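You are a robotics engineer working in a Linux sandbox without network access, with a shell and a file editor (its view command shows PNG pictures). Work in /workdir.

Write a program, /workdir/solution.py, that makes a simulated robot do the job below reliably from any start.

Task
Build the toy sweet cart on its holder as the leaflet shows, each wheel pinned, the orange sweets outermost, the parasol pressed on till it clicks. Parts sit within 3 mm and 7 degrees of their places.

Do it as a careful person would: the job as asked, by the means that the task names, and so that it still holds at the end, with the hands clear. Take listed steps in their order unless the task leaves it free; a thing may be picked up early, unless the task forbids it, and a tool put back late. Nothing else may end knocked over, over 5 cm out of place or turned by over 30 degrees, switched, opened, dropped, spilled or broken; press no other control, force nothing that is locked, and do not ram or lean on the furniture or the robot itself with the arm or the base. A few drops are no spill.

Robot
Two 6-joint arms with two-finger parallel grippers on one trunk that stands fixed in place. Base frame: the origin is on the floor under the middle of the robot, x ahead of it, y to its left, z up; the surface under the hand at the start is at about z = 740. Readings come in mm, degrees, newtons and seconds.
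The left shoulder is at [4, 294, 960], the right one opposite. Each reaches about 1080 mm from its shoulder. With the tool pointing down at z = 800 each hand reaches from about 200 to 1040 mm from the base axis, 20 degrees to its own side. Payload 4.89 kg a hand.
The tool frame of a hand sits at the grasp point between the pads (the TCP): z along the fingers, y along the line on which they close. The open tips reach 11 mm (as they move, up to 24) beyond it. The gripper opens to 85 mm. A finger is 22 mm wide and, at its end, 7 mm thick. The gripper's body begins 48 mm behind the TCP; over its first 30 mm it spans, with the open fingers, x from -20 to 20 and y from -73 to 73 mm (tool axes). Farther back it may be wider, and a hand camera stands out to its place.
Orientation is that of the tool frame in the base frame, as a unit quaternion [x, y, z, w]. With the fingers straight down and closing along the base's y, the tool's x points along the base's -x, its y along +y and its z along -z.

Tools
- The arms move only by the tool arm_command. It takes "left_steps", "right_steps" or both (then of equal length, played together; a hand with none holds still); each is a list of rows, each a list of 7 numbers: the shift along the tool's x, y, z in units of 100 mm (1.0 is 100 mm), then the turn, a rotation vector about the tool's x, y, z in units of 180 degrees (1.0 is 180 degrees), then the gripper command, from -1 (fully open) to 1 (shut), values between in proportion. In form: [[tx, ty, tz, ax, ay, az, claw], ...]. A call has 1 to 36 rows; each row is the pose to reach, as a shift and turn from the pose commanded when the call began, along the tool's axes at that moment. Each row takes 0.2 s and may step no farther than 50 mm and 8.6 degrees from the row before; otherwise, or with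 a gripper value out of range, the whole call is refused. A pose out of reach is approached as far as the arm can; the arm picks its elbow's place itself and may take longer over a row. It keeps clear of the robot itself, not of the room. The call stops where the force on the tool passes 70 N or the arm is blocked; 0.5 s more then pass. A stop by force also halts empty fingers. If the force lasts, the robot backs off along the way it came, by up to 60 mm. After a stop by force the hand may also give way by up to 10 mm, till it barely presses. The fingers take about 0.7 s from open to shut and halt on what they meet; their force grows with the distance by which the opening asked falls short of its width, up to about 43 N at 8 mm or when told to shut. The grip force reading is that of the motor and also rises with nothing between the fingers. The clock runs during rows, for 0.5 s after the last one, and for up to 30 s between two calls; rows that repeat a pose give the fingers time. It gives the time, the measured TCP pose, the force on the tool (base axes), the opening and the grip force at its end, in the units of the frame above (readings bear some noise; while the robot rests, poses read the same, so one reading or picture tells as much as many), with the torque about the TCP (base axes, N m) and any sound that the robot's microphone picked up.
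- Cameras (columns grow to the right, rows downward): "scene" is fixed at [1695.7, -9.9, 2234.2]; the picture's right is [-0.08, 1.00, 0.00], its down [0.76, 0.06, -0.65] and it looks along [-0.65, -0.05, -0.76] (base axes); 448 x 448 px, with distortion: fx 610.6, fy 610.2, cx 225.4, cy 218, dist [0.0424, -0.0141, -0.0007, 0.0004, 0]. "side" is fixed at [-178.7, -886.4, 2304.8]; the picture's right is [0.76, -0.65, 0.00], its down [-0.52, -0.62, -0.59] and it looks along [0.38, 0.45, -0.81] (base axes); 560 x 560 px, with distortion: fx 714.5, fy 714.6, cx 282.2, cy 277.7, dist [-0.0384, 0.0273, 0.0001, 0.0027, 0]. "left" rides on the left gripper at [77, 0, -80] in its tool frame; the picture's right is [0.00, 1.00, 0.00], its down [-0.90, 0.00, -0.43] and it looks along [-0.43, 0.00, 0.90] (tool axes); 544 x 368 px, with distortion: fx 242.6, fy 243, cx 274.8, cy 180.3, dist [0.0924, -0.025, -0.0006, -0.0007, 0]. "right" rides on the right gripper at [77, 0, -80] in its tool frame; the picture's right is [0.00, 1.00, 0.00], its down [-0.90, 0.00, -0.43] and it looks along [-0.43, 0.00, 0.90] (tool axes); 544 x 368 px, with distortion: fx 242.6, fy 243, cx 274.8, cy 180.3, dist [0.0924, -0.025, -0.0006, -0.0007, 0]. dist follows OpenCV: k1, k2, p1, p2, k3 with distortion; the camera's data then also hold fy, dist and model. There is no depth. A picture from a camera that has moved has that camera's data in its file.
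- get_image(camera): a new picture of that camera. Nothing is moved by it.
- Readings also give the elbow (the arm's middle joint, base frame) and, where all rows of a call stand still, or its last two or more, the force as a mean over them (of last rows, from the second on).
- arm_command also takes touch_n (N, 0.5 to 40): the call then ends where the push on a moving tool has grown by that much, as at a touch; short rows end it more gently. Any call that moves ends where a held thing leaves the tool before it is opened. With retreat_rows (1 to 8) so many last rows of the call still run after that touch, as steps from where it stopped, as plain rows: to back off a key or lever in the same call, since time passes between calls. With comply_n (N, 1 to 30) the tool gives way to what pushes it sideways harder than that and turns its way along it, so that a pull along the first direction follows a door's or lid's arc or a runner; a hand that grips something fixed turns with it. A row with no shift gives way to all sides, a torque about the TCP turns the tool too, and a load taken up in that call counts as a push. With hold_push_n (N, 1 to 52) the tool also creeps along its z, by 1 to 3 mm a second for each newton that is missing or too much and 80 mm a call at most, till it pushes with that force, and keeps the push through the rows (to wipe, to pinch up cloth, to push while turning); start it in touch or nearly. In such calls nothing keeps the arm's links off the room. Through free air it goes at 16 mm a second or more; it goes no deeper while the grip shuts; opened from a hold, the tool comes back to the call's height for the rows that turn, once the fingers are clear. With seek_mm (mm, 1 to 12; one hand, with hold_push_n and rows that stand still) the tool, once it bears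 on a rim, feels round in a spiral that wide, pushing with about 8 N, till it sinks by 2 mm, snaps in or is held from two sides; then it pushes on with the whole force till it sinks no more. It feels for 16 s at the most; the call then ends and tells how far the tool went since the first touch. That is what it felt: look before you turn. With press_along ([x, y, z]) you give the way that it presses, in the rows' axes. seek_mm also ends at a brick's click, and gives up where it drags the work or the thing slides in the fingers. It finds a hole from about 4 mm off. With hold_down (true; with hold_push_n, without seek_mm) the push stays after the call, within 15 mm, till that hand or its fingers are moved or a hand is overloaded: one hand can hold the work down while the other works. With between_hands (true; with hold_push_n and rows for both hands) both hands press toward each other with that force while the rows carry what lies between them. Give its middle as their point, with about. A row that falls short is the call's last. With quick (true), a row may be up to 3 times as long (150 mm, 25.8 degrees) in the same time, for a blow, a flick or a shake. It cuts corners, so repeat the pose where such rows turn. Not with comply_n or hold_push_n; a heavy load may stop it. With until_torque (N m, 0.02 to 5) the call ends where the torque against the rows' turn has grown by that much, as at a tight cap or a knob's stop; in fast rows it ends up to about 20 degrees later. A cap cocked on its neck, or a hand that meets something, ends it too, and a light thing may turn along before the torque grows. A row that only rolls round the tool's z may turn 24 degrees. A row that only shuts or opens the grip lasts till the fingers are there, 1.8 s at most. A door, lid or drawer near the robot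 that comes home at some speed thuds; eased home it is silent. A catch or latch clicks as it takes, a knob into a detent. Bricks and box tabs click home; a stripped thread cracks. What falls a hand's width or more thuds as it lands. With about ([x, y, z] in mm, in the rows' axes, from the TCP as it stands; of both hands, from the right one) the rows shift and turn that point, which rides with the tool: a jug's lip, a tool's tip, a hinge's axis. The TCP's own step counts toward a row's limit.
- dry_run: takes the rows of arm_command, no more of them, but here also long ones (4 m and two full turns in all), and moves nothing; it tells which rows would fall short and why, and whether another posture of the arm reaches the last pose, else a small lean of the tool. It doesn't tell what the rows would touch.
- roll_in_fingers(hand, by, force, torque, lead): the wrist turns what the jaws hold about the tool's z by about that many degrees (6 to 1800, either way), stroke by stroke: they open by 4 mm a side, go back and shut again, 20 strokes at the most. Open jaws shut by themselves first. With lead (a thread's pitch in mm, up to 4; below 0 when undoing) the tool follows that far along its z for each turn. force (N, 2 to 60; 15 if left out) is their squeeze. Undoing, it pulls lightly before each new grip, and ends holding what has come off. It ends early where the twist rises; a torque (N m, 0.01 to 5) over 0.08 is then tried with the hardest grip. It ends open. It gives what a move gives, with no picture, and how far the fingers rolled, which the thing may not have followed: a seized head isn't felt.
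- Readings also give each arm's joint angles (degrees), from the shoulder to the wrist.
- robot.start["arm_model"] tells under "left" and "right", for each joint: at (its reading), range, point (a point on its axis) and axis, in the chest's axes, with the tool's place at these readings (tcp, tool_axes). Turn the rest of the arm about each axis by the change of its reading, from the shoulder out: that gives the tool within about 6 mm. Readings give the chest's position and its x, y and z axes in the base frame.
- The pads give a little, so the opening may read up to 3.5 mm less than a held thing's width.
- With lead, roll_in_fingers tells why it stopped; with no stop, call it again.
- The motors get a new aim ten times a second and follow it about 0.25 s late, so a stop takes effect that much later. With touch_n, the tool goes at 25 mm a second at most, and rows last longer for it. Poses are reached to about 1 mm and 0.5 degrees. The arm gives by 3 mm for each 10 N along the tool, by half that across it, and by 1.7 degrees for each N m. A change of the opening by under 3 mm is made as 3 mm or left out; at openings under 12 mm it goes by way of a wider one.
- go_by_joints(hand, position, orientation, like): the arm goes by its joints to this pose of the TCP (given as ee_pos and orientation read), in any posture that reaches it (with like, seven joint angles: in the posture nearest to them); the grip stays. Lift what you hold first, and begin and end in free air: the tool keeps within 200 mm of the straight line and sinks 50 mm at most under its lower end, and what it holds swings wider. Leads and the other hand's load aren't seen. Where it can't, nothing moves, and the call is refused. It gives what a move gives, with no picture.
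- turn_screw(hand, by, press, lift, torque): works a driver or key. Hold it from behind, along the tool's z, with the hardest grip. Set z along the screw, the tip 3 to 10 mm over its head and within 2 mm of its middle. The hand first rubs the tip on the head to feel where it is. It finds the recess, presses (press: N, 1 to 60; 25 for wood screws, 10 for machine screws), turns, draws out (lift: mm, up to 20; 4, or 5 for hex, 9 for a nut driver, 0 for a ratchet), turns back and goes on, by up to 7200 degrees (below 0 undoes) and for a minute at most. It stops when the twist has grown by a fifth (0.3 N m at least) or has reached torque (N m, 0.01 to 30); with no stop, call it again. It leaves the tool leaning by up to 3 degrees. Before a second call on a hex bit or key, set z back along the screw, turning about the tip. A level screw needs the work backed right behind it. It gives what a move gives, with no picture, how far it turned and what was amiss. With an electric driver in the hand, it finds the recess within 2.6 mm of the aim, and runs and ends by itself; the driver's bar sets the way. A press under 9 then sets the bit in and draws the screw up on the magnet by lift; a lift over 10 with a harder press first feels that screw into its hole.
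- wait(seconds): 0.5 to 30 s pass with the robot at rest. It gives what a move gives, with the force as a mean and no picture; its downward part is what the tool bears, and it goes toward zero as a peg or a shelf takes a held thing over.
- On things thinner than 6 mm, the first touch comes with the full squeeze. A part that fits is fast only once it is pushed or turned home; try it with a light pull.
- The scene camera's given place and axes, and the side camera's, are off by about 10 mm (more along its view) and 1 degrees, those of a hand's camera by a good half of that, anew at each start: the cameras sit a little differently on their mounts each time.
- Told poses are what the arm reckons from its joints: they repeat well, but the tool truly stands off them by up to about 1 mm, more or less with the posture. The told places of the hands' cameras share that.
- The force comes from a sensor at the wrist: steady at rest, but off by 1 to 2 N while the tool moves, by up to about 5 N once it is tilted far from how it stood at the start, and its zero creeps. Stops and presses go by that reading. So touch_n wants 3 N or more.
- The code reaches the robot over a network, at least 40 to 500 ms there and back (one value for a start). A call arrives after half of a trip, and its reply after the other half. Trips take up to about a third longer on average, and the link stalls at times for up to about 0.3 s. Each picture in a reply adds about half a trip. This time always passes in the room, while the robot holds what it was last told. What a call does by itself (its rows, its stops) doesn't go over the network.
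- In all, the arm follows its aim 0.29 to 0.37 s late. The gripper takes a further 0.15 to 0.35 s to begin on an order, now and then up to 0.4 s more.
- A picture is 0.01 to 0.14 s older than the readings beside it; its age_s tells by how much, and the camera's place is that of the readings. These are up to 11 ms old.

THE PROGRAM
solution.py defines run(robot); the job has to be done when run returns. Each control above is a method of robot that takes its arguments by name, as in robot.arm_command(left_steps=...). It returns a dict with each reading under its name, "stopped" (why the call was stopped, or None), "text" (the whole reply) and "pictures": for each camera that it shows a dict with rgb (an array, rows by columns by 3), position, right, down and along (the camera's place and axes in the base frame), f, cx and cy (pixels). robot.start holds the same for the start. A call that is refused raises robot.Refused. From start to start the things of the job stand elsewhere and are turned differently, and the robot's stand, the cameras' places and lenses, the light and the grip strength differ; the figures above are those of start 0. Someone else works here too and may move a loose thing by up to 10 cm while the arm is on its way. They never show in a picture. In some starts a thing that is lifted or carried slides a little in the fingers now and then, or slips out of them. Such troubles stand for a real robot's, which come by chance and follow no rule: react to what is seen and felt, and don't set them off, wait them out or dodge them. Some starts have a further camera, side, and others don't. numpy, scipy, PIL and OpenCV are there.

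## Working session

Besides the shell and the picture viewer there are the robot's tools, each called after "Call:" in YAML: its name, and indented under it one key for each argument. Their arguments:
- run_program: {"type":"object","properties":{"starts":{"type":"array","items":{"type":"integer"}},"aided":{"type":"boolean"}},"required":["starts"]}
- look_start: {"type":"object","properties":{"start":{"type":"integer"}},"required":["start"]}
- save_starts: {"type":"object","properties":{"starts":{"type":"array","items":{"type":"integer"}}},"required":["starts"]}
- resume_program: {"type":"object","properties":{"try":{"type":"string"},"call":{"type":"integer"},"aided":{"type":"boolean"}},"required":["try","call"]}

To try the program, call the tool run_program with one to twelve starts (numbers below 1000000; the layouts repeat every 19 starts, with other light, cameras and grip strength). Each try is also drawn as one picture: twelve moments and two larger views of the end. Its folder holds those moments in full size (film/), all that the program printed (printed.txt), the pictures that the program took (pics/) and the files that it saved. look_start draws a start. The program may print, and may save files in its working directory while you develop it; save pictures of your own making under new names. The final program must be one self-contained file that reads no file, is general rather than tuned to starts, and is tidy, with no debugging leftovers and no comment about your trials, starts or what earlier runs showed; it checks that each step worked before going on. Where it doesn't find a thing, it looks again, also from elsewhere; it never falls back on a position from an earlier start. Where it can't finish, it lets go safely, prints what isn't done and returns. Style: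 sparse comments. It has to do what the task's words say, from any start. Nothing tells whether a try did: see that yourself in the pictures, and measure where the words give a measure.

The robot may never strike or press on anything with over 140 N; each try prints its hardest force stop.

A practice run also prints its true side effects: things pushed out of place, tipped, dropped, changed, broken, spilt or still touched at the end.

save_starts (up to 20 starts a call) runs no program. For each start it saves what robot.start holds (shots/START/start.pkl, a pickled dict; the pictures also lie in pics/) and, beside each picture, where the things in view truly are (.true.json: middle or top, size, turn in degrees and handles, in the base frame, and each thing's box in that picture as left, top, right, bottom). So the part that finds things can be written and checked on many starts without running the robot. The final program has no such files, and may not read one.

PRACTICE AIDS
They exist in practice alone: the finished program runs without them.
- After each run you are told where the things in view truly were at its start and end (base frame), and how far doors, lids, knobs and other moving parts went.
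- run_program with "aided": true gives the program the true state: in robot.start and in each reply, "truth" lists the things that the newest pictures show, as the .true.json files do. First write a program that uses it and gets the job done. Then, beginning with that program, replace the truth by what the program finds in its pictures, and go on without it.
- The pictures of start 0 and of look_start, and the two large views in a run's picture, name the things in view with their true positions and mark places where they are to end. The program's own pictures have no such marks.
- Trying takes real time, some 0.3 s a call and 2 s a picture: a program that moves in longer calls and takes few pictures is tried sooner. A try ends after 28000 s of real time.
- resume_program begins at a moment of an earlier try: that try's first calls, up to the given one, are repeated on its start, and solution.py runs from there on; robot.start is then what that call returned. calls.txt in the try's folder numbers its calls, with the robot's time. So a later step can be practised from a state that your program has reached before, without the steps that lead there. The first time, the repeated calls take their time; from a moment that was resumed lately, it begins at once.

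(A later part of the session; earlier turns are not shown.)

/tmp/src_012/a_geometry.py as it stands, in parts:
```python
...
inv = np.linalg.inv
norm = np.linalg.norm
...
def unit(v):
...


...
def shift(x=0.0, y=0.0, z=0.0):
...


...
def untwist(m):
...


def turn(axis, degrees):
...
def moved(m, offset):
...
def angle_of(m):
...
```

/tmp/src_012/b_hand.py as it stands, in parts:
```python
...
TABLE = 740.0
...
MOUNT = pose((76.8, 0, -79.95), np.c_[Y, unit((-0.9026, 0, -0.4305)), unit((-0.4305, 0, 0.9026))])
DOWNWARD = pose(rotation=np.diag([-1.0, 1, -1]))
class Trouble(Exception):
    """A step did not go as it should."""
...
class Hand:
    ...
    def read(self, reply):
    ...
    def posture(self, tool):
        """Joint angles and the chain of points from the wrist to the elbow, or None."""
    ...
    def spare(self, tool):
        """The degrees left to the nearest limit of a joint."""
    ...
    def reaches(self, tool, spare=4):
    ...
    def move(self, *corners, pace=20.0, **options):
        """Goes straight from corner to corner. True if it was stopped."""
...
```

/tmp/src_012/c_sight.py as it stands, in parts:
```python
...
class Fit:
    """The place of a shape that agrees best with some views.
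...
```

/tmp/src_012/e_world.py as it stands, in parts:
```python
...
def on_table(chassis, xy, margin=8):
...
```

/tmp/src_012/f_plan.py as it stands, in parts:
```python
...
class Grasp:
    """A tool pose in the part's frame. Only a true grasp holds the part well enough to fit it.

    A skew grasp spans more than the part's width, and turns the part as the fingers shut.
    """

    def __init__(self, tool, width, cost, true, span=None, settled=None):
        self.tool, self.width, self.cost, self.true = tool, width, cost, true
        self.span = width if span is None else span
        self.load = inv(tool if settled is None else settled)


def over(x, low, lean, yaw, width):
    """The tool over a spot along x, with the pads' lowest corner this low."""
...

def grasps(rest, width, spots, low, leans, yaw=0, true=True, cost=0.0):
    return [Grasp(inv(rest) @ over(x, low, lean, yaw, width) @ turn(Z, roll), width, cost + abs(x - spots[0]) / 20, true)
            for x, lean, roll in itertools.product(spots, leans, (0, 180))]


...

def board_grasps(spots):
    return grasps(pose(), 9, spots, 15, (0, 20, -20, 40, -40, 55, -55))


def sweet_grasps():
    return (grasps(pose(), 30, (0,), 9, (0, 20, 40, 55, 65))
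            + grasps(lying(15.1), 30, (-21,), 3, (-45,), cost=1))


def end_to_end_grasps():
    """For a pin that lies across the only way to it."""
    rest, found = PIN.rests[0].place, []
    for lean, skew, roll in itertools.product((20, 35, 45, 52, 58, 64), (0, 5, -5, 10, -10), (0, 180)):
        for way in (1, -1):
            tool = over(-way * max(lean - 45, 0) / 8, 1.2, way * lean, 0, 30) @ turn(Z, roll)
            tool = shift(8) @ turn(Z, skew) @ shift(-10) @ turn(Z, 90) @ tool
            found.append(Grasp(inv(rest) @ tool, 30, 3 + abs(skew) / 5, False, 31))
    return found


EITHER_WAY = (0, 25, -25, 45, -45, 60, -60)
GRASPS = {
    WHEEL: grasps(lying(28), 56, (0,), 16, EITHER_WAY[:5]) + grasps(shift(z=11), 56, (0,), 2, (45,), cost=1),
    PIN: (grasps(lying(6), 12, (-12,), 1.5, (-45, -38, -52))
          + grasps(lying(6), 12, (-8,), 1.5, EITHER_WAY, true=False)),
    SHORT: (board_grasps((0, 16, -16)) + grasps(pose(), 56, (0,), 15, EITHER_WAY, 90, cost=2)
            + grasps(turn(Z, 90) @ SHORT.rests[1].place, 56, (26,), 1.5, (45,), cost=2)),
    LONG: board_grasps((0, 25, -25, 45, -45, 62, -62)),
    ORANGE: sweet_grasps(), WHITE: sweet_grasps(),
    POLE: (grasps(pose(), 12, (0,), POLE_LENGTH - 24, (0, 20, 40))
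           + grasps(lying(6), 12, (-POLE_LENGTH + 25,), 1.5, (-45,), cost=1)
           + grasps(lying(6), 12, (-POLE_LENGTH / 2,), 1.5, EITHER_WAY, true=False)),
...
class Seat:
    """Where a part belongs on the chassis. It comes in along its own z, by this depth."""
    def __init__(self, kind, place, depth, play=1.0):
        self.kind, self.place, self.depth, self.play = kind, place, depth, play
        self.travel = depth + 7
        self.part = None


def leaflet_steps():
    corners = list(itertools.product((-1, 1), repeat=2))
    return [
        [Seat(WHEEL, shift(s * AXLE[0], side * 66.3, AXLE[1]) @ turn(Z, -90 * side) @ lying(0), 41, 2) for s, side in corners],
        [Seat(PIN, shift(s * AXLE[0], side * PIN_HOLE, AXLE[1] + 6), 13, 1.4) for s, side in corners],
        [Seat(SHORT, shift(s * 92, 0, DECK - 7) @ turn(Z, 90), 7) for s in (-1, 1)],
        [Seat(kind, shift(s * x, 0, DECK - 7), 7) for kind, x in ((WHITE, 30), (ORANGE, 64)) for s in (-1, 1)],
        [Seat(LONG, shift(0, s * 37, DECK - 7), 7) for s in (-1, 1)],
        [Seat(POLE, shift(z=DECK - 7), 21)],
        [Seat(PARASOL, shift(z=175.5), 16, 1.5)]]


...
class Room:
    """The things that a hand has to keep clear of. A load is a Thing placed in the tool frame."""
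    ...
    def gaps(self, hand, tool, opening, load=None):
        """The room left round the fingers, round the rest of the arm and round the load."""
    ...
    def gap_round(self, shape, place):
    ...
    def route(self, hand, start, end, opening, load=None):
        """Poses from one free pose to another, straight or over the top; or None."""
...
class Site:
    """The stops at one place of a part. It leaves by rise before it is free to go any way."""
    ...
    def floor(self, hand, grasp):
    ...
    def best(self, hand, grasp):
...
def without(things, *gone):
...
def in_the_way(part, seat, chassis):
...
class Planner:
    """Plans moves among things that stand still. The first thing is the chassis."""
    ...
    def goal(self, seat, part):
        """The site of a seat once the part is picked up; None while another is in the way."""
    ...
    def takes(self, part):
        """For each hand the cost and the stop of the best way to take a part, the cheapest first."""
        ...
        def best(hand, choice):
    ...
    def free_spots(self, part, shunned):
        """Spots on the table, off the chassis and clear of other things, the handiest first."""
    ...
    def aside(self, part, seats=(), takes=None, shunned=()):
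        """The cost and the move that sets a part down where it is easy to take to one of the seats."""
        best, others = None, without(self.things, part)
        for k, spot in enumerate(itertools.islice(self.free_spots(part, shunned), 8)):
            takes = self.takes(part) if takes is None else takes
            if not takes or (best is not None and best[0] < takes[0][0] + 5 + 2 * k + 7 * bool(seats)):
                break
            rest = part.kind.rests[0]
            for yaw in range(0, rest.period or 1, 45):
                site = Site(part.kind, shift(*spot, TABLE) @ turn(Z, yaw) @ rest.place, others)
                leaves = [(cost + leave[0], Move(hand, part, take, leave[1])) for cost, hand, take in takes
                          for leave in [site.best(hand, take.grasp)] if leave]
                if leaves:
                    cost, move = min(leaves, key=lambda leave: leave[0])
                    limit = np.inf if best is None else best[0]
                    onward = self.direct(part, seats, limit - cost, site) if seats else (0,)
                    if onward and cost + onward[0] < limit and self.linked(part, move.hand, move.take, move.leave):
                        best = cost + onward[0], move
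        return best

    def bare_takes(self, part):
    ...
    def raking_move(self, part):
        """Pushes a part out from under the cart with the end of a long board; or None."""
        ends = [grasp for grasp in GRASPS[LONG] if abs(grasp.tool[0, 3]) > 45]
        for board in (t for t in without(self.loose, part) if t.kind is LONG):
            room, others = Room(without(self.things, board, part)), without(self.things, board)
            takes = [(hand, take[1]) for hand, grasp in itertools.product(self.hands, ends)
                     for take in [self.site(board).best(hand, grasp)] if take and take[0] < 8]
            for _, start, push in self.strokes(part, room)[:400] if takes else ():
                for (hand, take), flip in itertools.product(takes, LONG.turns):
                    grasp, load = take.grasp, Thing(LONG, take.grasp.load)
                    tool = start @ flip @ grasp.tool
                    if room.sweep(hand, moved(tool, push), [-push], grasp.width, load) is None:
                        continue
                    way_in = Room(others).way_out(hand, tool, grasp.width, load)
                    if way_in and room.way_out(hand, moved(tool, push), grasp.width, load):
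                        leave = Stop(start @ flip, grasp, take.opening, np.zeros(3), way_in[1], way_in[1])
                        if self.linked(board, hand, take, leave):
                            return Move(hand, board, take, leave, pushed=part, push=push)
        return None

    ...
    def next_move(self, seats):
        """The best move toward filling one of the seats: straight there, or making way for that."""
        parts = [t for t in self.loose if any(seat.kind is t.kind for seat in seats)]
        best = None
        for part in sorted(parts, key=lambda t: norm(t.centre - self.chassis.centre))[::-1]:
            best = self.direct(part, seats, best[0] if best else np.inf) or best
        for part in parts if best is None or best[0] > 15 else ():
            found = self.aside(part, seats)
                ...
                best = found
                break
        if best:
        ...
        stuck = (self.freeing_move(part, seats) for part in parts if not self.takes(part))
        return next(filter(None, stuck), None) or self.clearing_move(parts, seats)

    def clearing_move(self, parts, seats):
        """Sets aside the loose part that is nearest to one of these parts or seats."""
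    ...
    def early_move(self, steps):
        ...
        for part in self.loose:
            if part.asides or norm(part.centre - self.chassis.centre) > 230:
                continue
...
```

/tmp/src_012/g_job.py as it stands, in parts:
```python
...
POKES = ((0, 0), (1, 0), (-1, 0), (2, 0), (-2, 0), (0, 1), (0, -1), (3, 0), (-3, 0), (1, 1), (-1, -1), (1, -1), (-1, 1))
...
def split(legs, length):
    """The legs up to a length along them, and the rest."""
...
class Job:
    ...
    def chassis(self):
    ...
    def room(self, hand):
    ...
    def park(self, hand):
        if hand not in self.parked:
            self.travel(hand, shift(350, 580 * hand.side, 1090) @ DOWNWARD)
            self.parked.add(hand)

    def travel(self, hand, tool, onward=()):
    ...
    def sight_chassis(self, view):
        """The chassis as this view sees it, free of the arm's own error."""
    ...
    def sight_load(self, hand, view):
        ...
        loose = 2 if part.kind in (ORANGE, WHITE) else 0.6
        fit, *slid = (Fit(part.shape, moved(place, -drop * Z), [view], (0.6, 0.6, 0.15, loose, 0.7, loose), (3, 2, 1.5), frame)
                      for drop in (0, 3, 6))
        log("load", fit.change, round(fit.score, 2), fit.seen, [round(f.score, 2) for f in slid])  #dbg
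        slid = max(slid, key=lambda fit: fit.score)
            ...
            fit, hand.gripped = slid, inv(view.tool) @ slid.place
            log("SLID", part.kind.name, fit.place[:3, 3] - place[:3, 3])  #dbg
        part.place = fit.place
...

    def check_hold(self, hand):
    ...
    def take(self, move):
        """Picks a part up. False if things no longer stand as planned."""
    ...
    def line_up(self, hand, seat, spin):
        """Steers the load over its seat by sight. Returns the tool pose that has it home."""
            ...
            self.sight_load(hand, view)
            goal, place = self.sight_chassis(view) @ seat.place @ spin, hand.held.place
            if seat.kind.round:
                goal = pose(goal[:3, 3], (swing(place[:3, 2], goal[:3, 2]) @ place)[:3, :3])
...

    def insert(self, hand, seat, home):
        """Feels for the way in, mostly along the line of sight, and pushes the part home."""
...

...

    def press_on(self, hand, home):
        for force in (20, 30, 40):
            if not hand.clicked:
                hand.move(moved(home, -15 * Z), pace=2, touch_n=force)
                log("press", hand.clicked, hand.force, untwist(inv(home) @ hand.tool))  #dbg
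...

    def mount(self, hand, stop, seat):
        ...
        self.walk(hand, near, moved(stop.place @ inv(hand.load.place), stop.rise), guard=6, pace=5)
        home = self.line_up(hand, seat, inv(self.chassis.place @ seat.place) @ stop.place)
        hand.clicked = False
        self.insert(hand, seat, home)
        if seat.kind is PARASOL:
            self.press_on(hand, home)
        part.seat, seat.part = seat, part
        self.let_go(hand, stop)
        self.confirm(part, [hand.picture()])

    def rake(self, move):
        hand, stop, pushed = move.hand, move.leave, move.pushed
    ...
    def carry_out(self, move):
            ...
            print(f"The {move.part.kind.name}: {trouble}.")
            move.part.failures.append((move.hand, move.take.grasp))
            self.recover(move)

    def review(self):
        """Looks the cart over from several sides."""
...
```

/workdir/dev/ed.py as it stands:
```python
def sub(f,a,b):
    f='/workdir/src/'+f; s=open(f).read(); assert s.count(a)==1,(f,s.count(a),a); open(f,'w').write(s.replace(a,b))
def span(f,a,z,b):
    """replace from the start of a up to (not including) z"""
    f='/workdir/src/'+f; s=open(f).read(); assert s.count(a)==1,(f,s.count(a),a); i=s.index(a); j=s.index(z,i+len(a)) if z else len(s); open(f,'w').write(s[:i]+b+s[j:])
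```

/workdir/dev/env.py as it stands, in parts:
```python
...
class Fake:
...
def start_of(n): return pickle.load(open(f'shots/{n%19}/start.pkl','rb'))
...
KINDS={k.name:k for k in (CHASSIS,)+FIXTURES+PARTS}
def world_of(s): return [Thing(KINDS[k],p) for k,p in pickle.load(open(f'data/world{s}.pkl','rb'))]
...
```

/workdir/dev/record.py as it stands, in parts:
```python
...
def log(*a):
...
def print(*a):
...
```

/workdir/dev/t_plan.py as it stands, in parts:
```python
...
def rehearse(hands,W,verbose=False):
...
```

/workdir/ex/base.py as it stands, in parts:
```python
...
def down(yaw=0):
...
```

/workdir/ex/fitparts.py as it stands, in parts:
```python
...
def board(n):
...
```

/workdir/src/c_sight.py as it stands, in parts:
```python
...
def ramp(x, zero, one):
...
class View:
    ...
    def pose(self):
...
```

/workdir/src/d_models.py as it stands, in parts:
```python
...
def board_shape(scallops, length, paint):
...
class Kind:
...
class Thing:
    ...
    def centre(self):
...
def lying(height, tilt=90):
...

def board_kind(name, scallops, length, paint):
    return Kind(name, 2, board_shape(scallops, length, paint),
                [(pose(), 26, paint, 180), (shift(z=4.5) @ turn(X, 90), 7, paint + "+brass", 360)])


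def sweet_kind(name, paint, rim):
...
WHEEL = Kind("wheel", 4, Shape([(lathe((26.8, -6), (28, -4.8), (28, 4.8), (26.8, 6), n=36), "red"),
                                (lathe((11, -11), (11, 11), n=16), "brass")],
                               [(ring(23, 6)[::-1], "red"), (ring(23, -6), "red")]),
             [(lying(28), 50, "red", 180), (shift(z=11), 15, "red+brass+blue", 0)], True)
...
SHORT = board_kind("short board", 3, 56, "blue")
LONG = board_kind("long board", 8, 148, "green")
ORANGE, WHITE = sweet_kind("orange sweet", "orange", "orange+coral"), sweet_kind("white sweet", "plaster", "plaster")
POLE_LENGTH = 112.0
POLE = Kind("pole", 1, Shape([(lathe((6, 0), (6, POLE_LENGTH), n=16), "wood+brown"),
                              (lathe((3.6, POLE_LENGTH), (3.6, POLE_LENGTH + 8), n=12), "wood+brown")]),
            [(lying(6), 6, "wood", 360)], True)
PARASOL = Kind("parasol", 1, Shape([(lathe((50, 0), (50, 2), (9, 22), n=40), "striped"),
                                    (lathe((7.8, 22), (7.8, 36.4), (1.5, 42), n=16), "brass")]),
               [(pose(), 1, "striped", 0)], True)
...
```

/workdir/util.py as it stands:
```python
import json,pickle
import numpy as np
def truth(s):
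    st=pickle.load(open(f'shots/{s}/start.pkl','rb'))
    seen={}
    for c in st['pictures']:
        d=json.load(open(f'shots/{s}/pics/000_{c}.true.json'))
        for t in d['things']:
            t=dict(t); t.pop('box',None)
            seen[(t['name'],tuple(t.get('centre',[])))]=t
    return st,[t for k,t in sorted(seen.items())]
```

```bash
cd /workdir; export OMP_NUM_THREADS=1 OPENBLAS_NUM_THREADS=1; cat > /tmp/e.py <<'E'
exec(open('dev/ed.py').read())
# long board on end
sub('d_models.py','''def board_kind(name, scallops, length, paint):
    return Kind(name, 2, board_shape(scallops, length, paint),
                [(pose(), 26, paint, 180), (shift(z=4.5) @ turn(X, 90), 7, paint + "+brass", 360)])
''','''def board_kind(name, scallops, length, paint):
    return Kind(name, 2, board_shape(scallops, length, paint),
                [(pose(), 26, paint, 180), (shift(0, 16.1, 4.5) @ turn(X, 90), 7, paint + "+brass", 360),
                 (lying(length / 2), length - 9, paint, 360)])
''')
sub('f_plan.py','''    A skew grasp spans more than the part's width, and turns the part as the fingers shut.
    """

    def __init__(self, tool, width, cost, true, span=None, settled=None):
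        self.tool, self.width, self.cost, self.true = tool, width, cost, true
''','''    A skew grasp spans more than the part's width, and turns the part as the fingers shut.
    Rest is the number of the rest in which this grasp can set the part down.
    """

    def __init__(self, tool, width, cost, true, span=None, settled=None, rest=0):
        self.tool, self.width, self.cost, self.true, self.rest = tool, width, cost, true, rest
''')
sub('f_plan.py','''def grasps(rest, width, spots, low, leans, yaw=0, true=True, cost=0.0):
    return [Grasp(inv(rest) @ over(x, low, lean, yaw, width) @ turn(Z, roll), width, cost + abs(x - spots[0]) / 20, true)
            for x, lean, roll in itertools.product(spots, leans, (0, 180))]
''','''def grasps(place, width, spots, low, leans, yaw=0, true=True, cost=0.0, rest=0):
    return [Grasp(inv(place) @ over(x, low, lean, yaw, width) @ turn(Z, roll), width, cost + abs(x - spots[0]) / 20,
                  true, rest=rest) for x, lean, roll in itertools.product(spots, leans, (0, 180))]
''')
sub('f_plan.py','''def end_to_end_grasps():''','''def flat_board_grasps(kind, ends):
    """Across a board that lies flat: by an end, to stand it on the other one, or just to shift it."""
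    flat = kind.rests[1].place
    found = grasps(flat, 32, (0, *ends, *np.negative(ends)), 1.5, EITHER_WAY, true=False, cost=6, rest=1)
    for way in (1, -1):
        found += grasps(flat, 32, np.multiply(ends, way), 1.5, np.multiply((45, 35, 55), way), true=False, cost=2, rest=2)
    return found


def end_to_end_grasps():''')
sub('f_plan.py','''    WHEEL: grasps(lying(28), 56, (0,), 16, EITHER_WAY[:5]) + grasps(shift(z=11), 56, (0,), 2, (45,), cost=1),
''','''    WHEEL: wheel_grasps(),
''')
sub('f_plan.py','''def board_grasps(spots):''','''def wheel_grasps():
    """Those are better in which the camera sees the wheel's face, and so its height."""
    found = grasps(lying(28), 56, (0,), 16, (0, 12, -12, 25, -25, 45, -45)) + grasps(shift(z=11), 56, (0,), 2, (45,), cost=1)
    for grasp in found:
        grasp.cost += 2.5 * ramp(abs(grasp.tool[2, :3] @ unit(MOUNT[:3, 3])), 0.6, 0.4)
    return found


def board_grasps(spots):''')
sub('f_plan.py','''grasps(turn(Z, 90) @ SHORT.rests[1].place, 56, (26,), 1.5, (45,), cost=2)),
    LONG: board_grasps((0, 25, -25, 45, -45, 62, -62)),''','''grasps(turn(Z, 90) @ SHORT.rests[1].place, 56, (8,), 1.5, (45,), cost=2) + flat_board_grasps(SHORT, (18.7,))),
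    LONG: board_grasps((0, 25, -25, 45, -45, 62, -62)) + flat_board_grasps(LONG, (64.8, 46.3)),''')
sub('f_plan.py','''        self.travel = depth + 7
''','''        self.travel = depth + 7
        self.lift = 1.3 if kind is WHEEL else 0
''')
sub('f_plan.py','Seat(PARASOL, shift(z=175.5), 16, 1.5)','Seat(PARASOL, shift(z=177.2), 14.5, 1.5)')
sub('f_plan.py','''            rest = part.kind.rests[0]
            for yaw in range(0, rest.period or 1, 45):
                site = Site(part.kind, shift(*spot, TABLE) @ turn(Z, yaw) @ rest.place, others)
''','''            rests = [part.kind.rests[k] for k in {take.grasp.rest for _, _, take in takes}]
            for place in (turn(Z, yaw) @ rest.place for rest in rests for yaw in range(0, rest.period or 1, 45)):
                site = Site(part.kind, shift(*spot, TABLE) @ place, others)
''')
sub('f_plan.py','''        ends = [grasp for grasp in GRASPS[LONG] if abs(grasp.tool[0, 3]) > 45]
''','''        ends = [grasp for grasp in GRASPS[LONG] if grasp.true and abs(grasp.tool[0, 3]) > 45]
''')
sub('f_plan.py','''if take and take[0] < 8]
''','''
                     if take and take[0] < 8 and (hand, grasp) not in board.failures]
''')
sub('f_plan.py','''        return next(filter(None, stuck), None) or self.clearing_move(parts, seats)
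''','''        shifts = (self.aside(part) for part in parts if part.asides < 3)
        return (next(filter(None, stuck), None) or self.clearing_move(parts, seats)
                or next(filter(None, shifts), (0, None))[1])
''')
sub('f_plan.py','''            if part.asides or norm(part.centre''','''            if part.asides or len(part.failures) > 5 or norm(part.centre''')
# job
sub('g_job.py','''            self.travel(hand, shift(350, 580 * hand.side, 1090) @ DOWNWARD)
''','''            middle = self.chassis.place[1, 3] if self.things else 0
            self.travel(hand, shift(350, hand.side * min(580, 670 + hand.side * middle), 1090) @ DOWNWARD)
''')
sub('g_job.py','''        fit, *slid = (Fit(part.shape, moved(place, -drop * Z), [view], (0.6, 0.6, 0.15, loose, 0.7, loose), (3, 2, 1.5), frame)
                      for drop in (0, 3, 6))
''','''        starts = [moved(frame @ turn(Y, tilt) @ inv(frame) @ place, -drop * Z) for tilt in (0, 7, -7) for drop in (0, 3, 6, 10)]
        fit, *slid = (Fit(part.shape, start, [view], (0.6, 0.6, 0.15, loose, 0.7, loose), (3, 2, 1.5), frame) for start in starts)
''')
sub('g_job.py','''fit.seen, [round(f.score, 2) for f in slid])''','''fit.seen, np.array([f.score for f in slid]))''')
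sub('g_job.py','''fit.place[:3, 3] - place[:3, 3])  #dbg''','''fit.place[:3, 3] - place[:3, 3], angle_of(inv(place) @ fit.place))  #dbg''')
sub('g_job.py','''            goal, place = self.sight_chassis(view) @ seat.place @ spin, hand.held.place
''','''            goal, place = self.sight_chassis(view) @ shift(z=seat.lift) @ seat.place @ spin, hand.held.place
''')
span('g_job.py','''    def insert(self, hand, seat, home):''','''    def press_on(''','''    def insert(self, hand, seat, home, pokes):
        """Feels for the way in, mostly along the line of sight, and pushes the part home. True if it got there."""
        def left():
            return (hand.tool[:3, 3] - home[:3, 3]) @ up

        def poke(offset):
            above = [moved(hand.aim, up * (seat.travel - 1 - left())), *[moved(home, offset + up * (seat.travel - 1))] * 2]
            if not hand.move(*above, pace=5, touch_n=12):
                hand.move(moved(home, offset - up * 5), pace=2.5, touch_n=5)
            log("poke", offset, round(left(), 2), hand.force - free, untwist(inv(home) @ hand.tool))  #dbg
            self.check_hold(hand)
            return left(), offset

        up, free = (self.chassis.place @ seat.place)[:3, 2], hand.force
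        across = unit(np.cross(up, hand.held.centre - (hand.tool @ MOUNT)[:3, 3]))
        if seat.kind is WHEEL:
            across = np.cross(up, Z)
        levels = []
        for a, b in pokes:
            levels.append(poke(seat.play * (a * np.cross(across, up) + b * across)))
            # A part that has slid down in the fingers meets both the rim and the bottom early.
            slide = np.clip(max(level for level, _ in levels) - seat.depth, 0, 5.5)
            entered = min(seat.depth - 3.5, 0.72 * seat.depth) + slide
            lowest, offset = min(levels, key=lambda level: level[0])
            if lowest < entered:
                break
        if left() > lowest + 2:
            poke(offset)
        for force in (8, 12, 12) if left() < entered else ():
            if left() > 2:
                side = hand.force - free
                offset = offset + 0.15 * (side - up * (side @ up))
                hand.move(moved(home, offset + up * (left() + 1)), moved(home, offset - up * 5), pace=2.5, touch_n=force)
                log("push", force, round(left(), 2), hand.force - free, untwist(inv(home) @ hand.tool))  #dbg
        # Within a deep seat, a part that has slid is home without having met the rim.
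        if left() < max(3.8 + slide, min(seat.depth - 6, 6.5)) or (seat.kind is PARASOL and left() < entered):
            return True
        hand.move(moved(home, offset + up * seat.travel), pace=5)
        return False

''')
sub('g_job.py','moved(home, -15 * Z), pace=2','moved(home, -19 * Z), pace=2')
sub('g_job.py','''        home = self.line_up(hand, seat, inv(self.chassis.place @ seat.place) @ stop.place)
        hand.clicked = False
        self.insert(hand, seat, home)
        if seat.kind''','''        hand.clicked = False
        # A poke that misses may tip the part in the fingers, so it is sighted anew after a few.
        for pokes in np.array_split(POKES, 7 if seat.kind is WHEEL else 2):
            home = self.line_up(hand, seat, inv(self.chassis.place @ seat.place) @ stop.place)
            if self.insert(hand, seat, home, pokes):
                break
        else:
            raise Trouble("it doesn't go in")
        if seat.kind''')
sub('g_job.py','''            move.part.failures.append((move.hand, move.take.grasp))
''','''            move.part.failures.append((move.hand, move.take.grasp))
            if move.pushed:
                move.pushed.failures.append(None)
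''')
E
python3 /tmp/e.py; grep -n "take and take\[0\] < 8" -B3 -A2 src/f_plan.py; grep -h -B6 " press " runs/012_start{19,20,29,34,35,37}/log.txt | grep -E "poke|push" | cut -c1-60
```

```text
492-            room, others = Room(without(self.things, board, part)), without(self.things, board)
493-            takes = [(hand, take[1]) for hand, grasp in itertools.product(self.hands, ends)
494-                     for take in [self.site(board).best(hand, grasp)] 
495:                     if take and take[0] < 8 and (hand, grasp) not in board.failures]
496-            for _, start, push in self.strokes(part, room)[:400] if takes else ():
497-                for (hand, take), flip in itertools.product(takes, LONG.turns):
537 poke [0. 0. 0.] 2.7 [-0.4  0.1  1.6] [-0.35  0.72 -2.71 
538 push 8 2.5 [0.  0.1 2.3] [ 0.36 -0.04 -2.5  -0.38 -0.4  
539 push 12 2.3 [ 0.3 -0.1  3. ] [-0.61  0.29 -2.31 -0.07 -0
540 push 12 2.1 [0.5 0.4 1.6] [-0.51  0.46 -2.11 -0.24 -0.32
522 poke [ 0. -0.  0.] 3.35 [0.1 0.3 1.9] [ 0.41  0.01 -3.35
523 push 8 3.25 [0.  0.2 2.3] [ 0.68  0.24 -3.25 -0.08  0.2 
524 push 12 2.65 [0.5 0.3 0.5] [-0.42 -0.39 -2.65  0.04 -0.1
525 push 12 2.35 [0.5 0.1 2.1] [ 1.29  0.6  -2.34 -0.24  0.2
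518 poke [-0.  0.  0.] 2.87 [0.  0.  1.4] [ 0.89 -0.   -2.73
519 push 8 2.87 [0.5 0.4 1.2] [ 0.38  0.07 -2.87 -0.05  0.1 
520 push 12 2.77 [0.3 0.5 2. ] [ 0.83 -0.67 -2.64  0.19  0.1
521 push 12 2.67 [-0.1  0.3  2. ] [ 1.22 -0.92 -2.43  0.08  
503 poke [ 0.  0. -0.] 3.21 [ 0.8 -0.2  1.3] [-0.42 -0.04 -3
504 push 8 2.9 [ 0.8 -0.5  1.7] [ 0.72  0.39 -2.91  0.15 -0.
505 push 12 2.71 [0.2 0.3 1.3] [-0.59  0.67 -2.7  -0.61 -0.0
506 push 12 2.71 [ 0.5 -0.6  1.8] [-0.73  0.71 -2.7  -0.24  
501 poke [ 0.  0. -0.] 2.89 [ 0.4 -0.4  1.1] [ 0.13  0.85 -2
502 push 8 2.79 [-0.7 -0.3  2.2] [-0.14 -0.46 -2.79  0.   -0
503 push 12 2.69 [ 0.  -0.1  2.2] [ 0.08 -0.09 -2.69 -0.16 -
504 push 12 2.39 [ 0.7 -0.5  1.6] [ 0.31  0.59 -2.39 -0.09 -
569 poke [ 0. -0. -0.] 3.46 [0.4 0.2 1.7] [-0.12  0.05 -3.46
570 push 8 3.26 [ 0.3 -0.2  1.8] [ 0.27  0.36 -3.26 -0.23 -0
571 push 12 2.06 [-0.2  0.   0.3] [ 0.57  0.28 -2.06 -0.12  
572 push 12 1.46 [-0.4 -0.1 11.1] [ 0.57  0.69 -1.46 -0.42  
```

```bash
cd /workdir; export OMP_NUM_THREADS=1 OPENBLAS_NUM_THREADS=1; cat > /tmp/e.py <<'E'
exec(open('dev/ed.py').read())
sub('f_plan.py','SHORT.rests[1].place, 56, (8,)','SHORT.rests[1].place, 56, (10,)')
sub('f_plan.py','best(hand, grasp)] \n','best(hand, grasp)]\n')
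E
python3 /tmp/e.py; cat > dev/t_tumble.py <<'E'
src=open('/workdir/dev/t_plan.py').read().split("if __name__")[0]; exec(src)
def tumble(W,rng):
    for t in W:
        if t.kind in (LONG,SHORT,ORANGE,WHITE,WHEEL,POLE) and rng.uniform()<.6:
            for k in range(30):
                rest=t.kind.rests[0 if t.kind is POLE else 1]
                n=Thing(t.kind,shift(*(t.centre[:2]+rng.normal(0,20+k*2,2)),TABLE)@turn(Z,rng.uniform(0,360))@rest.place)
                if Room(without(W,t)).gap_round(n.shape,n.place)>3 and on_table(W[0],n.centre[:2],30): t.place=n.place; break
    return W
for s in list(eval(sys.argv[1]))[int(sys.argv[2])::2] if len(sys.argv)>2 else eval(sys.argv[1]):
    r=Fake(start_of(s)); hands=[Hand(r,k) for k in('left','right')]; t0=time.time()
    print(s,' '.join(rehearse(hands,tumble(world_of(s%19),np.random.default_rng(s)))),round(time.time()-t0),flush=True)
E
cat dev/par.sh; timeout 570 dev/par.sh dev/t_tumble.py "[6,1,3,4,10,11]"
```

```text
#!/bin/bash
export OMP_NUM_THREADS=1 OPENBLAS_NUM_THREADS=1
python3 "$@" 0 > /tmp/p0.txt 2>&1 & python3 "$@" 1 > /tmp/p1.txt 2>&1; wait; cat /tmp/p0.txt /tmp/p1.txt
6 ^shL:9/0 ^piL:7/43 whR:22/12 whL:10/45 whR:10/45 whR:3/45 piR:7/51 piL:7/37 piR:1/45 ~piR:8/58 piR:7/52 shL:21/0 ~shL:9/0 shL:10/45 orR:16/19 wsR:17/0 wsR:10/19 ~poR:8/0 ~loL:9/35 ~paR:32/0 
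  FAIL orange sweet (66, -164) -86 ~loL:8/54 loL:32/50 ~loL:9/34 loL:32/50 poR:7/45 paR:32/0 68
3 ^piR:7/40 whL:15/11 whL:14/12 whL:10/44 whR:10/45 piL:8/51 piR:4/37 ~piL:8/25 piR:7/52 ~piL:11/0 piL:7/52 shL:21/0 ~shL:9/34 shL:17/50 wsR:17/0 orR:10/35 ~loL:8/39 ~poR:8/0 
  FAIL white sweet (-191, -18) 24 
  FAIL orange sweet (226, 13) 22 loL:21/0 loL:21/0 ~poR:8/0 poR:7/45 paR:32/15 24
10 ^piR:6/65 ^loL:7/55 RAKE[ 38. -32.   0.] whL:10/45 whR:7/45 whR:10/45 ~whL:1/44 whL:25/25 piR:7/52 piR:8/51 ~piR:9/52 piL:7/52 ~piR:8/0 piL:7/52 shL:21/0 ~shL:9/35 shL:17/50 orL:12/54 wsL:10/35 
  FAIL white sweet (184, -20) -22 
  FAIL orange sweet (172, 36) -90 loL:21/0 ~loL:9/35 loL:32/50 poR:32/0 paR:32/15 38
1 ^piL:6/54 whR:25/11 whL:25/11 whR:18/12 ~loR:9/35 ~piL:5/59 ~shL:3/44 ~wsR:16/0 ~loL:21/0 ~piR:7/50 ~whR:10/45 ~piR:8/45 ~piL:8/0 ~piL:8/0 ~whR:21/0 ~whR:21/0 
  FAIL wheel (-180, -80) -90 piR:7/45 piL:7/52 ~piL:8/0 piL:7/52 ~piL:6/25 piL:7/45 shL:21/0 shR:10/45 orR:16/19 wsR:16/0 orL:10/35 wsR:9/35 loL:21/0 ~loL:32/34 loL:32/50 poR:7/45 paR:32/0 74
4 ^loL:14/0 ^piR:6/52 ^loL:21/19 RAKE[-21. -56.   0.] ^loR:21/0 RAKE[82. 38.  0.] ^wsL:7/28 whL:10/45 whR:9/45 whL:10/44 whR:6/45 piL:8/51 piR:6/37 ~piR:8/0 piL:7/52 ~piR:9/19 piR:7/52 shL:20/0 ~shL:9/34 shL:21/35 wsL:16/0 orR:10/35 wsR:10/35 
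  FAIL orange sweet (-123, -95) 29 loL:21/19 ~loL:9/34 loL:22/50 poR:32/0 paR:32/0 67
11 ^loR:19/19 RAKE[61. 35.  0.] ^loR:21/19 RAKE[69. 12.  0.] whL:10/45 whR:10/45 whL:10/45 whR:10/45 piR:7/51 piL:8/51 piL:7/44 ~piL:8/0 piR:7/52 ~shR:8/35 shR:9/50 ~wsR:5/27 ~shL:8/0 shL:10/45 wsR:17/0 wsL:13/0 orR:10/35 ~poR:7/45 ~loL:5/25 
  FAIL orange sweet (-164, -317) -74 loL:21/19 ~loL:9/34 loL:32/50 poR:7/45 paR:32/0 18
```

```bash
cd /workdir; export OMP_NUM_THREADS=1 OPENBLAS_NUM_THREADS=1; cat > /tmp/e.py <<'E'
exec(open('dev/ed.py').read())
sub('f_plan.py','''            + grasps(lying(15.1), 30, (-21,), 3, (-45,), cost=1))''','''            + grasps(lying(15.1), 30, (-21,), 3, (-45, -35, -55), cost=1)
            + grasps(lying(15.1), 30, (-17,), 3, EITHER_WAY, true=False, cost=4, rest=1))''')
sub('f_plan.py','''    found = grasps(lying(28), 56, (0,), 16, (0, 12, -12, 25, -25, 45, -45)) + grasps(shift(z=11), 56, (0,), 2, (45,), cost=1)
''','''    found = (grasps(lying(28), 56, (0,), 16, (0, 12, -12, 25, -25, 45, -45))
             + grasps(shift(z=11), 56, (0,), 2, (45, 35, 55), cost=1)
             + grasps(shift(z=11), 56, (0,), 2, (0, 20), true=False, cost=4, rest=1))
''')
sub('f_plan.py','''           + grasps(lying(6), 12, (-POLE_LENGTH + 25,), 1.5, (-45,), cost=1)''','''           + grasps(lying(6), 12, (-POLE_LENGTH + 25,), 1.5, (-45, -35, -55), cost=1)''')
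E
python3 /tmp/e.py; timeout 570 dev/par.sh dev/t_tumble.py "[6,1,3,4,10,11]"
```

```text
6 ^shL:9/0 ^piL:7/43 whR:22/12 whL:10/54 whR:10/45 whL:9/35 piR:7/51 piL:7/37 piR:1/45 ~piR:8/58 piR:7/52 shL:21/0 ~shL:9/0 shL:10/45 orR:16/19 wsR:17/0 wsR:10/19 orR:10/54 ~loL:8/54 loL:32/50 ~loL:9/35 loL:32/50 ~poR:8/0 poR:7/54 paR:32/0 74
3 ^piR:7/40 whL:15/11 whL:14/12 whL:10/44 whR:10/54 piL:8/51 piR:4/37 ~piL:8/25 piR:7/52 ~piL:11/0 piL:7/52 shL:21/0 ~shL:9/34 shL:17/50 wsR:17/0 orR:10/35 ~wsR:10/0 wsL:10/54 ~loL:8/39 ~poR:8/0 
  FAIL orange sweet (226, 13) 22 loL:21/0 loL:21/0 poR:6/34 paR:32/15 26
10 ^piR:6/65 ^loL:7/55 RAKE[ 38. -32.   0.] whL:10/55 whR:10/54 whR:7/45 whL:4/34 piR:7/52 piR:8/51 ~piR:9/52 piL:7/52 ~piR:8/0 piL:7/52 shL:21/0 ~shL:9/35 shL:17/50 orL:12/54 wsL:10/35 ~orL:10/45 orL:10/54 
  FAIL white sweet (184, -20) -22 loL:21/0 ~loL:9/35 loL:32/50 poR:32/0 paR:32/15 42
1 ^piL:6/54 whR:25/11 whL:25/11 whR:18/12 ~loR:9/35 ~piL:5/59 ~shL:3/44 ~wsR:16/0 ~loL:21/0 ~piR:7/50 
  FAIL wheel (-188, -105) 0 piR:7/45 piL:7/52 ~piR:8/45 piL:7/52 ~piL:6/25 piL:7/45 shL:21/0 shR:10/45 orR:16/19 wsR:16/0 orL:10/35 wsR:9/35 loL:21/0 ~loL:32/34 loL:32/50 poR:7/45 paR:32/0 40
4 ^loL:14/0 ^piR:6/52 ^loR:21/0 RAKE[82. 38.  0.] whR:8/54 whL:10/45 whL:10/44 whR:6/45 piL:8/51 piR:7/45 piR:6/37 ~piR:8/0 piL:7/52 shL:20/0 ~shL:9/34 shL:21/35 orR:10/35 wsR:10/35 ~orL:10/45 orR:10/54 ~wsR:10/0 wsL:10/54 loL:21/19 ~loL:9/34 loL:22/50 poR:32/0 paR:32/0 46
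11 ^loR:19/19 RAKE[61. 35.  0.] whL:10/54 whR:10/45 whL:10/54 whR:10/54 piR:7/51 piL:8/51 piL:7/44 ~piL:8/0 piR:7/52 ~shR:8/35 shR:9/50 ~shL:8/0 shL:10/45 wsR:17/0 orR:10/35 wsR:6/54 ~poR:7/34 ~loL:5/25 
  FAIL orange sweet (-164, -317) -74 loL:21/19 ~loL:9/34 loL:32/50 poR:7/34 paR:32/0 16
```

```bash
cd /workdir; export OMP_NUM_THREADS=1 OPENBLAS_NUM_THREADS=1; sed -i "s|                out.append('\\\\n  FAIL|                pickle.dump([(t.kind.name,t.place,None if t.seat is None else sum(steps,[]).index(t.seat),t.asides) for t in W],open('/tmp/fail_%s_%s.pkl'%(s,p.kind.name[:5]),'wb'))\n&|" dev/t_plan.py; grep -n "fail_" dev/t_plan.py | cut -c1-80; timeout 570 dev/par.sh dev/t_tumble.py "[3,1,10,11]" >/dev/null; ls /tmp/fail_*; cat > dev/t_fail.py <<'E'
exec(open('/workdir/dev/env.py').read())
def failed(name):
    steps=leaflet_steps(); seats=sum(steps,[]); W=[]
    for k,p,q,a in pickle.load(open(f'/tmp/fail_{name}.pkl','rb')):
        t=Thing(KINDS[k],p); t.asides=a; W.append(t)
        if q is not None: t.seat=seats[q]; seats[q].part=t
    r=Fake(start_of(int(name.split('_')[0]))); hands=[Hand(r,k) for k in('left','right')]
    free=next(filter(None,([q for q in ss if q.part is None] for ss in steps)))
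    return hands,W,free
if __name__=='__main__':
  for name in sys.argv[1:]:
    hands,W,free=failed(name); P=Planner(hands,W)
    for p in P.loose:
        if any(q.kind is p.kind for q in free):
            print(name,p.kind.name,p.centre,p.place[:3,2],'near',[(t.kind.name,round(Room([t]).gap_round(p.shape,p.place))) for t in without(W,p) if Room([t]).gap_round(p.shape,p.place)<30])
            for c,h,st in P.takes(p): print('   take',round(c,1),h.name,st.grasp.true,st.grasp.rest,st.tool[:3,2])
            print('   bare',[(round(c,1),h.name) for c,h,st in P.bare_takes(p)],'aside',P.aside(p))
E
python3 dev/t_fail.py $(ls /tmp/fail_* | sed 's/.*fail_//;s/.pkl//')
```

```text
21:                pickle.dump([(t.kind.name,t.place,None if t.seat is None else
/tmp/fail_10_white.pkl
/tmp/fail_11_orang.pkl
/tmp/fail_1_wheel.pkl
/tmp/fail_3_orang.pkl
10_white white sweet [909.24   9.27 755.1 ] [ 0.92 -0.38  0.  ] near [('chassis', 8), ('leaflet', 8), ('bottle', 8), ('paint box', 8), ('big rack', 8), ('small rack', 8), ('small rack', 8), ('block', 8), ('parasol', 8), ('pole', 8), ('wheel', 8), ('wheel', 8), ('wheel', 8), ('wheel', 8), ('long board', 8), ('long board', 8), ('short board', 8), ('short board', 8), ('orange sweet', 8), ('orange sweet', 8), ('white sweet', 8), ('pin', 8), ('pin', 8), ('pin', 8), ('pin', 8)]
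   bare [] aside None
11_orang orange sweet [ 461.33 -337.28  755.1 ] [ 0.27 -0.96  0.  ] near [('chassis', 8), ('leaflet', 8), ('bottle', 8), ('paint box', 8), ('big rack', 8), ('small rack', 8), ('small rack', 6), ('block', 8), ('parasol', 8), ('pole', 8), ('wheel', 8), ('wheel', 8), ('wheel', 8), ('wheel', 8), ('long board', 8), ('long board', 8), ('short board', 8), ('short board', 8), ('orange sweet', 8), ('white sweet', 8), ('white sweet', 8), ('pin', 8), ('pin', 8), ('pin', 8), ('pin', 8)]
   bare [] aside None
1_wheel wheel [386.7  -25.49 751.  ] [0. 0. 1.] near [('chassis', 8), ('leaflet', 8), ('bottle', 8), ('paint box', 8), ('big rack', 8), ('small rack', 8), ('small rack', 8), ('block', 8), ('parasol', 8), ('pole', 8), ('wheel', 8), ('wheel', 8), ('wheel', 8), ('long board', 8), ('long board', 8), ('short board', 8), ('short board', 8), ('orange sweet', 8), ('orange sweet', 8), ('white sweet', 8), ('white sweet', 8), ('pin', 8), ('pin', 8), ('pin', 8), ('pin', 8)]
   take 1.6 right True 0 [-0.4   0.41 -0.82]
   take 2.3 left True 0 [ 0.41  0.4  -0.82]
   bare [(np.float64(1.6), 'right'), (np.float64(2.3), 'left')] aside None
3_orang orange sweet [951.03  94.54 755.1 ] [0.93 0.38 0.  ] near [('chassis', 8), ('leaflet', 6), ('bottle', 8), ('paint box', 8), ('big rack', 8), ('small rack', 8), ('small rack', 8), ('block', 8), ('parasol', 8), ('pole', 8), ('wheel', 8), ('wheel', 8), ('wheel', 8), ('wheel', 8), ('long board', 8), ('long board', 8), ('short board', 8), ('short board', 8), ('orange sweet', 8), ('white sweet', 8), ('white sweet', 8), ('pin', 8), ('pin', 8), ('pin', 8), ('pin', 8)]
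   bare [] aside None
```

```bash
cd /workdir; export OMP_NUM_THREADS=1 OPENBLAS_NUM_THREADS=1; cat > /tmp/a.py <<'E'
__name__='x'; exec(open('/workdir/dev/t_fail.py').read())
hands,W,free=failed('1_wheel'); P=Planner(hands,W); p=[t for t in P.loose if t.kind is WHEEL][0]
print(free[0].place[:3,3], P.goal(free[0],p))
for t in P.loose: 
    if in_the_way(t,free[0],W[0]): print('in way',t.kind.name,t.centre)
for c,h,st in P.takes(p):
    print(h.name,st.top[:3,3],st.loaded,st.empty,h.posture(st.top)[0],h.spare(st.top))
    load=Thing(WHEEL,st.grasp.load); room=P.site(p).room
    print(room.gaps(h,st.top,56,load), room.route(h,st.top,shift(600,0,1000)@DOWNWARD,56,load) is not None)
    for spot in itertools.islice(P.free_spots(p,()),3):
        for yaw in (0,45,90,135):
            site=Site(WHEEL,shift(*spot,TABLE)@turn(Z,yaw)@WHEEL.rests[0].place,without(W,p)); print(spot,yaw,site.floor(h,st.grasp),site.best(h,st.grasp))
E
python3 /tmp/a.py
```

```text
[58.  66.3 55. ] None
in way orange sweet [613.61 189.65 755.1 ]
right [389.04 -27.88 890.  ] [array([  0.  ,   0.  , 125.65])] [array([ 26.11, -26.61,  53.24]), array([ 0. ,  0. , 72.4])] [ 19.51  14.45 116.14 114.13  58.66  60.4 ] 23.932350306906876
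[32. 32. 32.] True
[395.13  -0.28] 0 inf None
[395.13  -0.28] 45 inf None
[395.13  -0.28] 90 inf None
[395.13  -0.28] 135 inf None
[395.13  99.72] 0 inf None
[395.13  99.72] 45 inf None
[395.13  99.72] 90 inf None
[395.13  99.72] 135 inf None
[755.13 159.72] 0 inf None
[755.13 159.72] 45 inf None
[755.13 159.72] 90 inf None
[755.13 159.72] 135 inf None
left [384.31 -27.84 890.  ] [array([  0.  ,   0.  , 125.65])] [array([-26.61, -26.11,  53.24]), array([ 0. ,  0. , 72.4])] [ 54.41  23.95 105.58 123.36 124.52 -79.21] 29.212207487245948
[32. 32. 32.] True
[395.13  -0.28] 0 inf None
[395.13  -0.28] 45 inf None
[395.13  -0.28] 90 inf None
[395.13  -0.28] 135 inf None
[395.13  99.72] 0 inf None
[395.13  99.72] 45 inf None
[395.13  99.72] 90 inf None
[395.13  99.72] 135 inf None
[755.13 159.72] 0 inf None
[755.13 159.72] 45 inf None
[755.13 159.72] 90 inf None
[755.13 159.72] 135 inf None
```

```bash
cd /workdir; export OMP_NUM_THREADS=1 OPENBLAS_NUM_THREADS=1; cat > /tmp/a.py <<'E'
__name__='x'; exec(open('/workdir/dev/t_fail.py').read())
hands,W,free=failed('1_wheel'); P=Planner(hands,W); p=[t for t in P.loose if t.kind is WHEEL][0]
c,h,st=P.takes(p)[0]; g=st.grasp
print(g.tool, g.rest)
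site=Site(WHEEL,shift(500,-300,TABLE)@WHEEL.rests[0].place,W[:1])
tools=site.places@g.tool
for t in tools:
    if t[2,2]<-.39 and abs(t[2,1])<.55: print(t[:3,3],t[2,:3],h.reaches(t),site.room.gaps(h,t,56))
print(site.floor(h,g))
E
python3 /tmp/a.py
```

```text
[[-0.82  0.   -0.57  3.35]
 [ 0.    1.    0.    0.  ]
 [ 0.57  0.   -0.82 13.35]
 [ 0.    0.    0.    1.  ]] 0
[ 486.65 -300.    771.35] [-0.82  0.   -0.57] False [0. 0. 0.]
[ 486.65 -299.13  771.23] [-0.79 -0.26 -0.55] True [0. 0. 0.]
[ 486.65 -298.33  770.9 ] [-0.71 -0.5  -0.5 ] True [0. 0. 0.]
[ 486.65 -301.67  770.9 ] [-0.71  0.5  -0.5 ] False [0. 0. 0.]
[ 486.65 -300.87  771.23] [-0.79  0.26 -0.55] False [0. 0. 0.]
[ 513.35 -300.    771.35] [-0.82  0.   -0.57] False [0. 0. 0.]
[ 513.35 -300.87  771.23] [-0.79 -0.26 -0.55] True [0. 0. 0.]
[ 513.35 -301.67  770.9 ] [-0.71 -0.5  -0.5 ] True [0. 0. 0.]
[ 513.35 -298.33  770.9 ] [-0.71  0.5  -0.5 ] True [0. 0. 0.]
[ 513.35 -299.13  771.23] [-0.79  0.26 -0.55] True [0. 0. 0.]
inf
```

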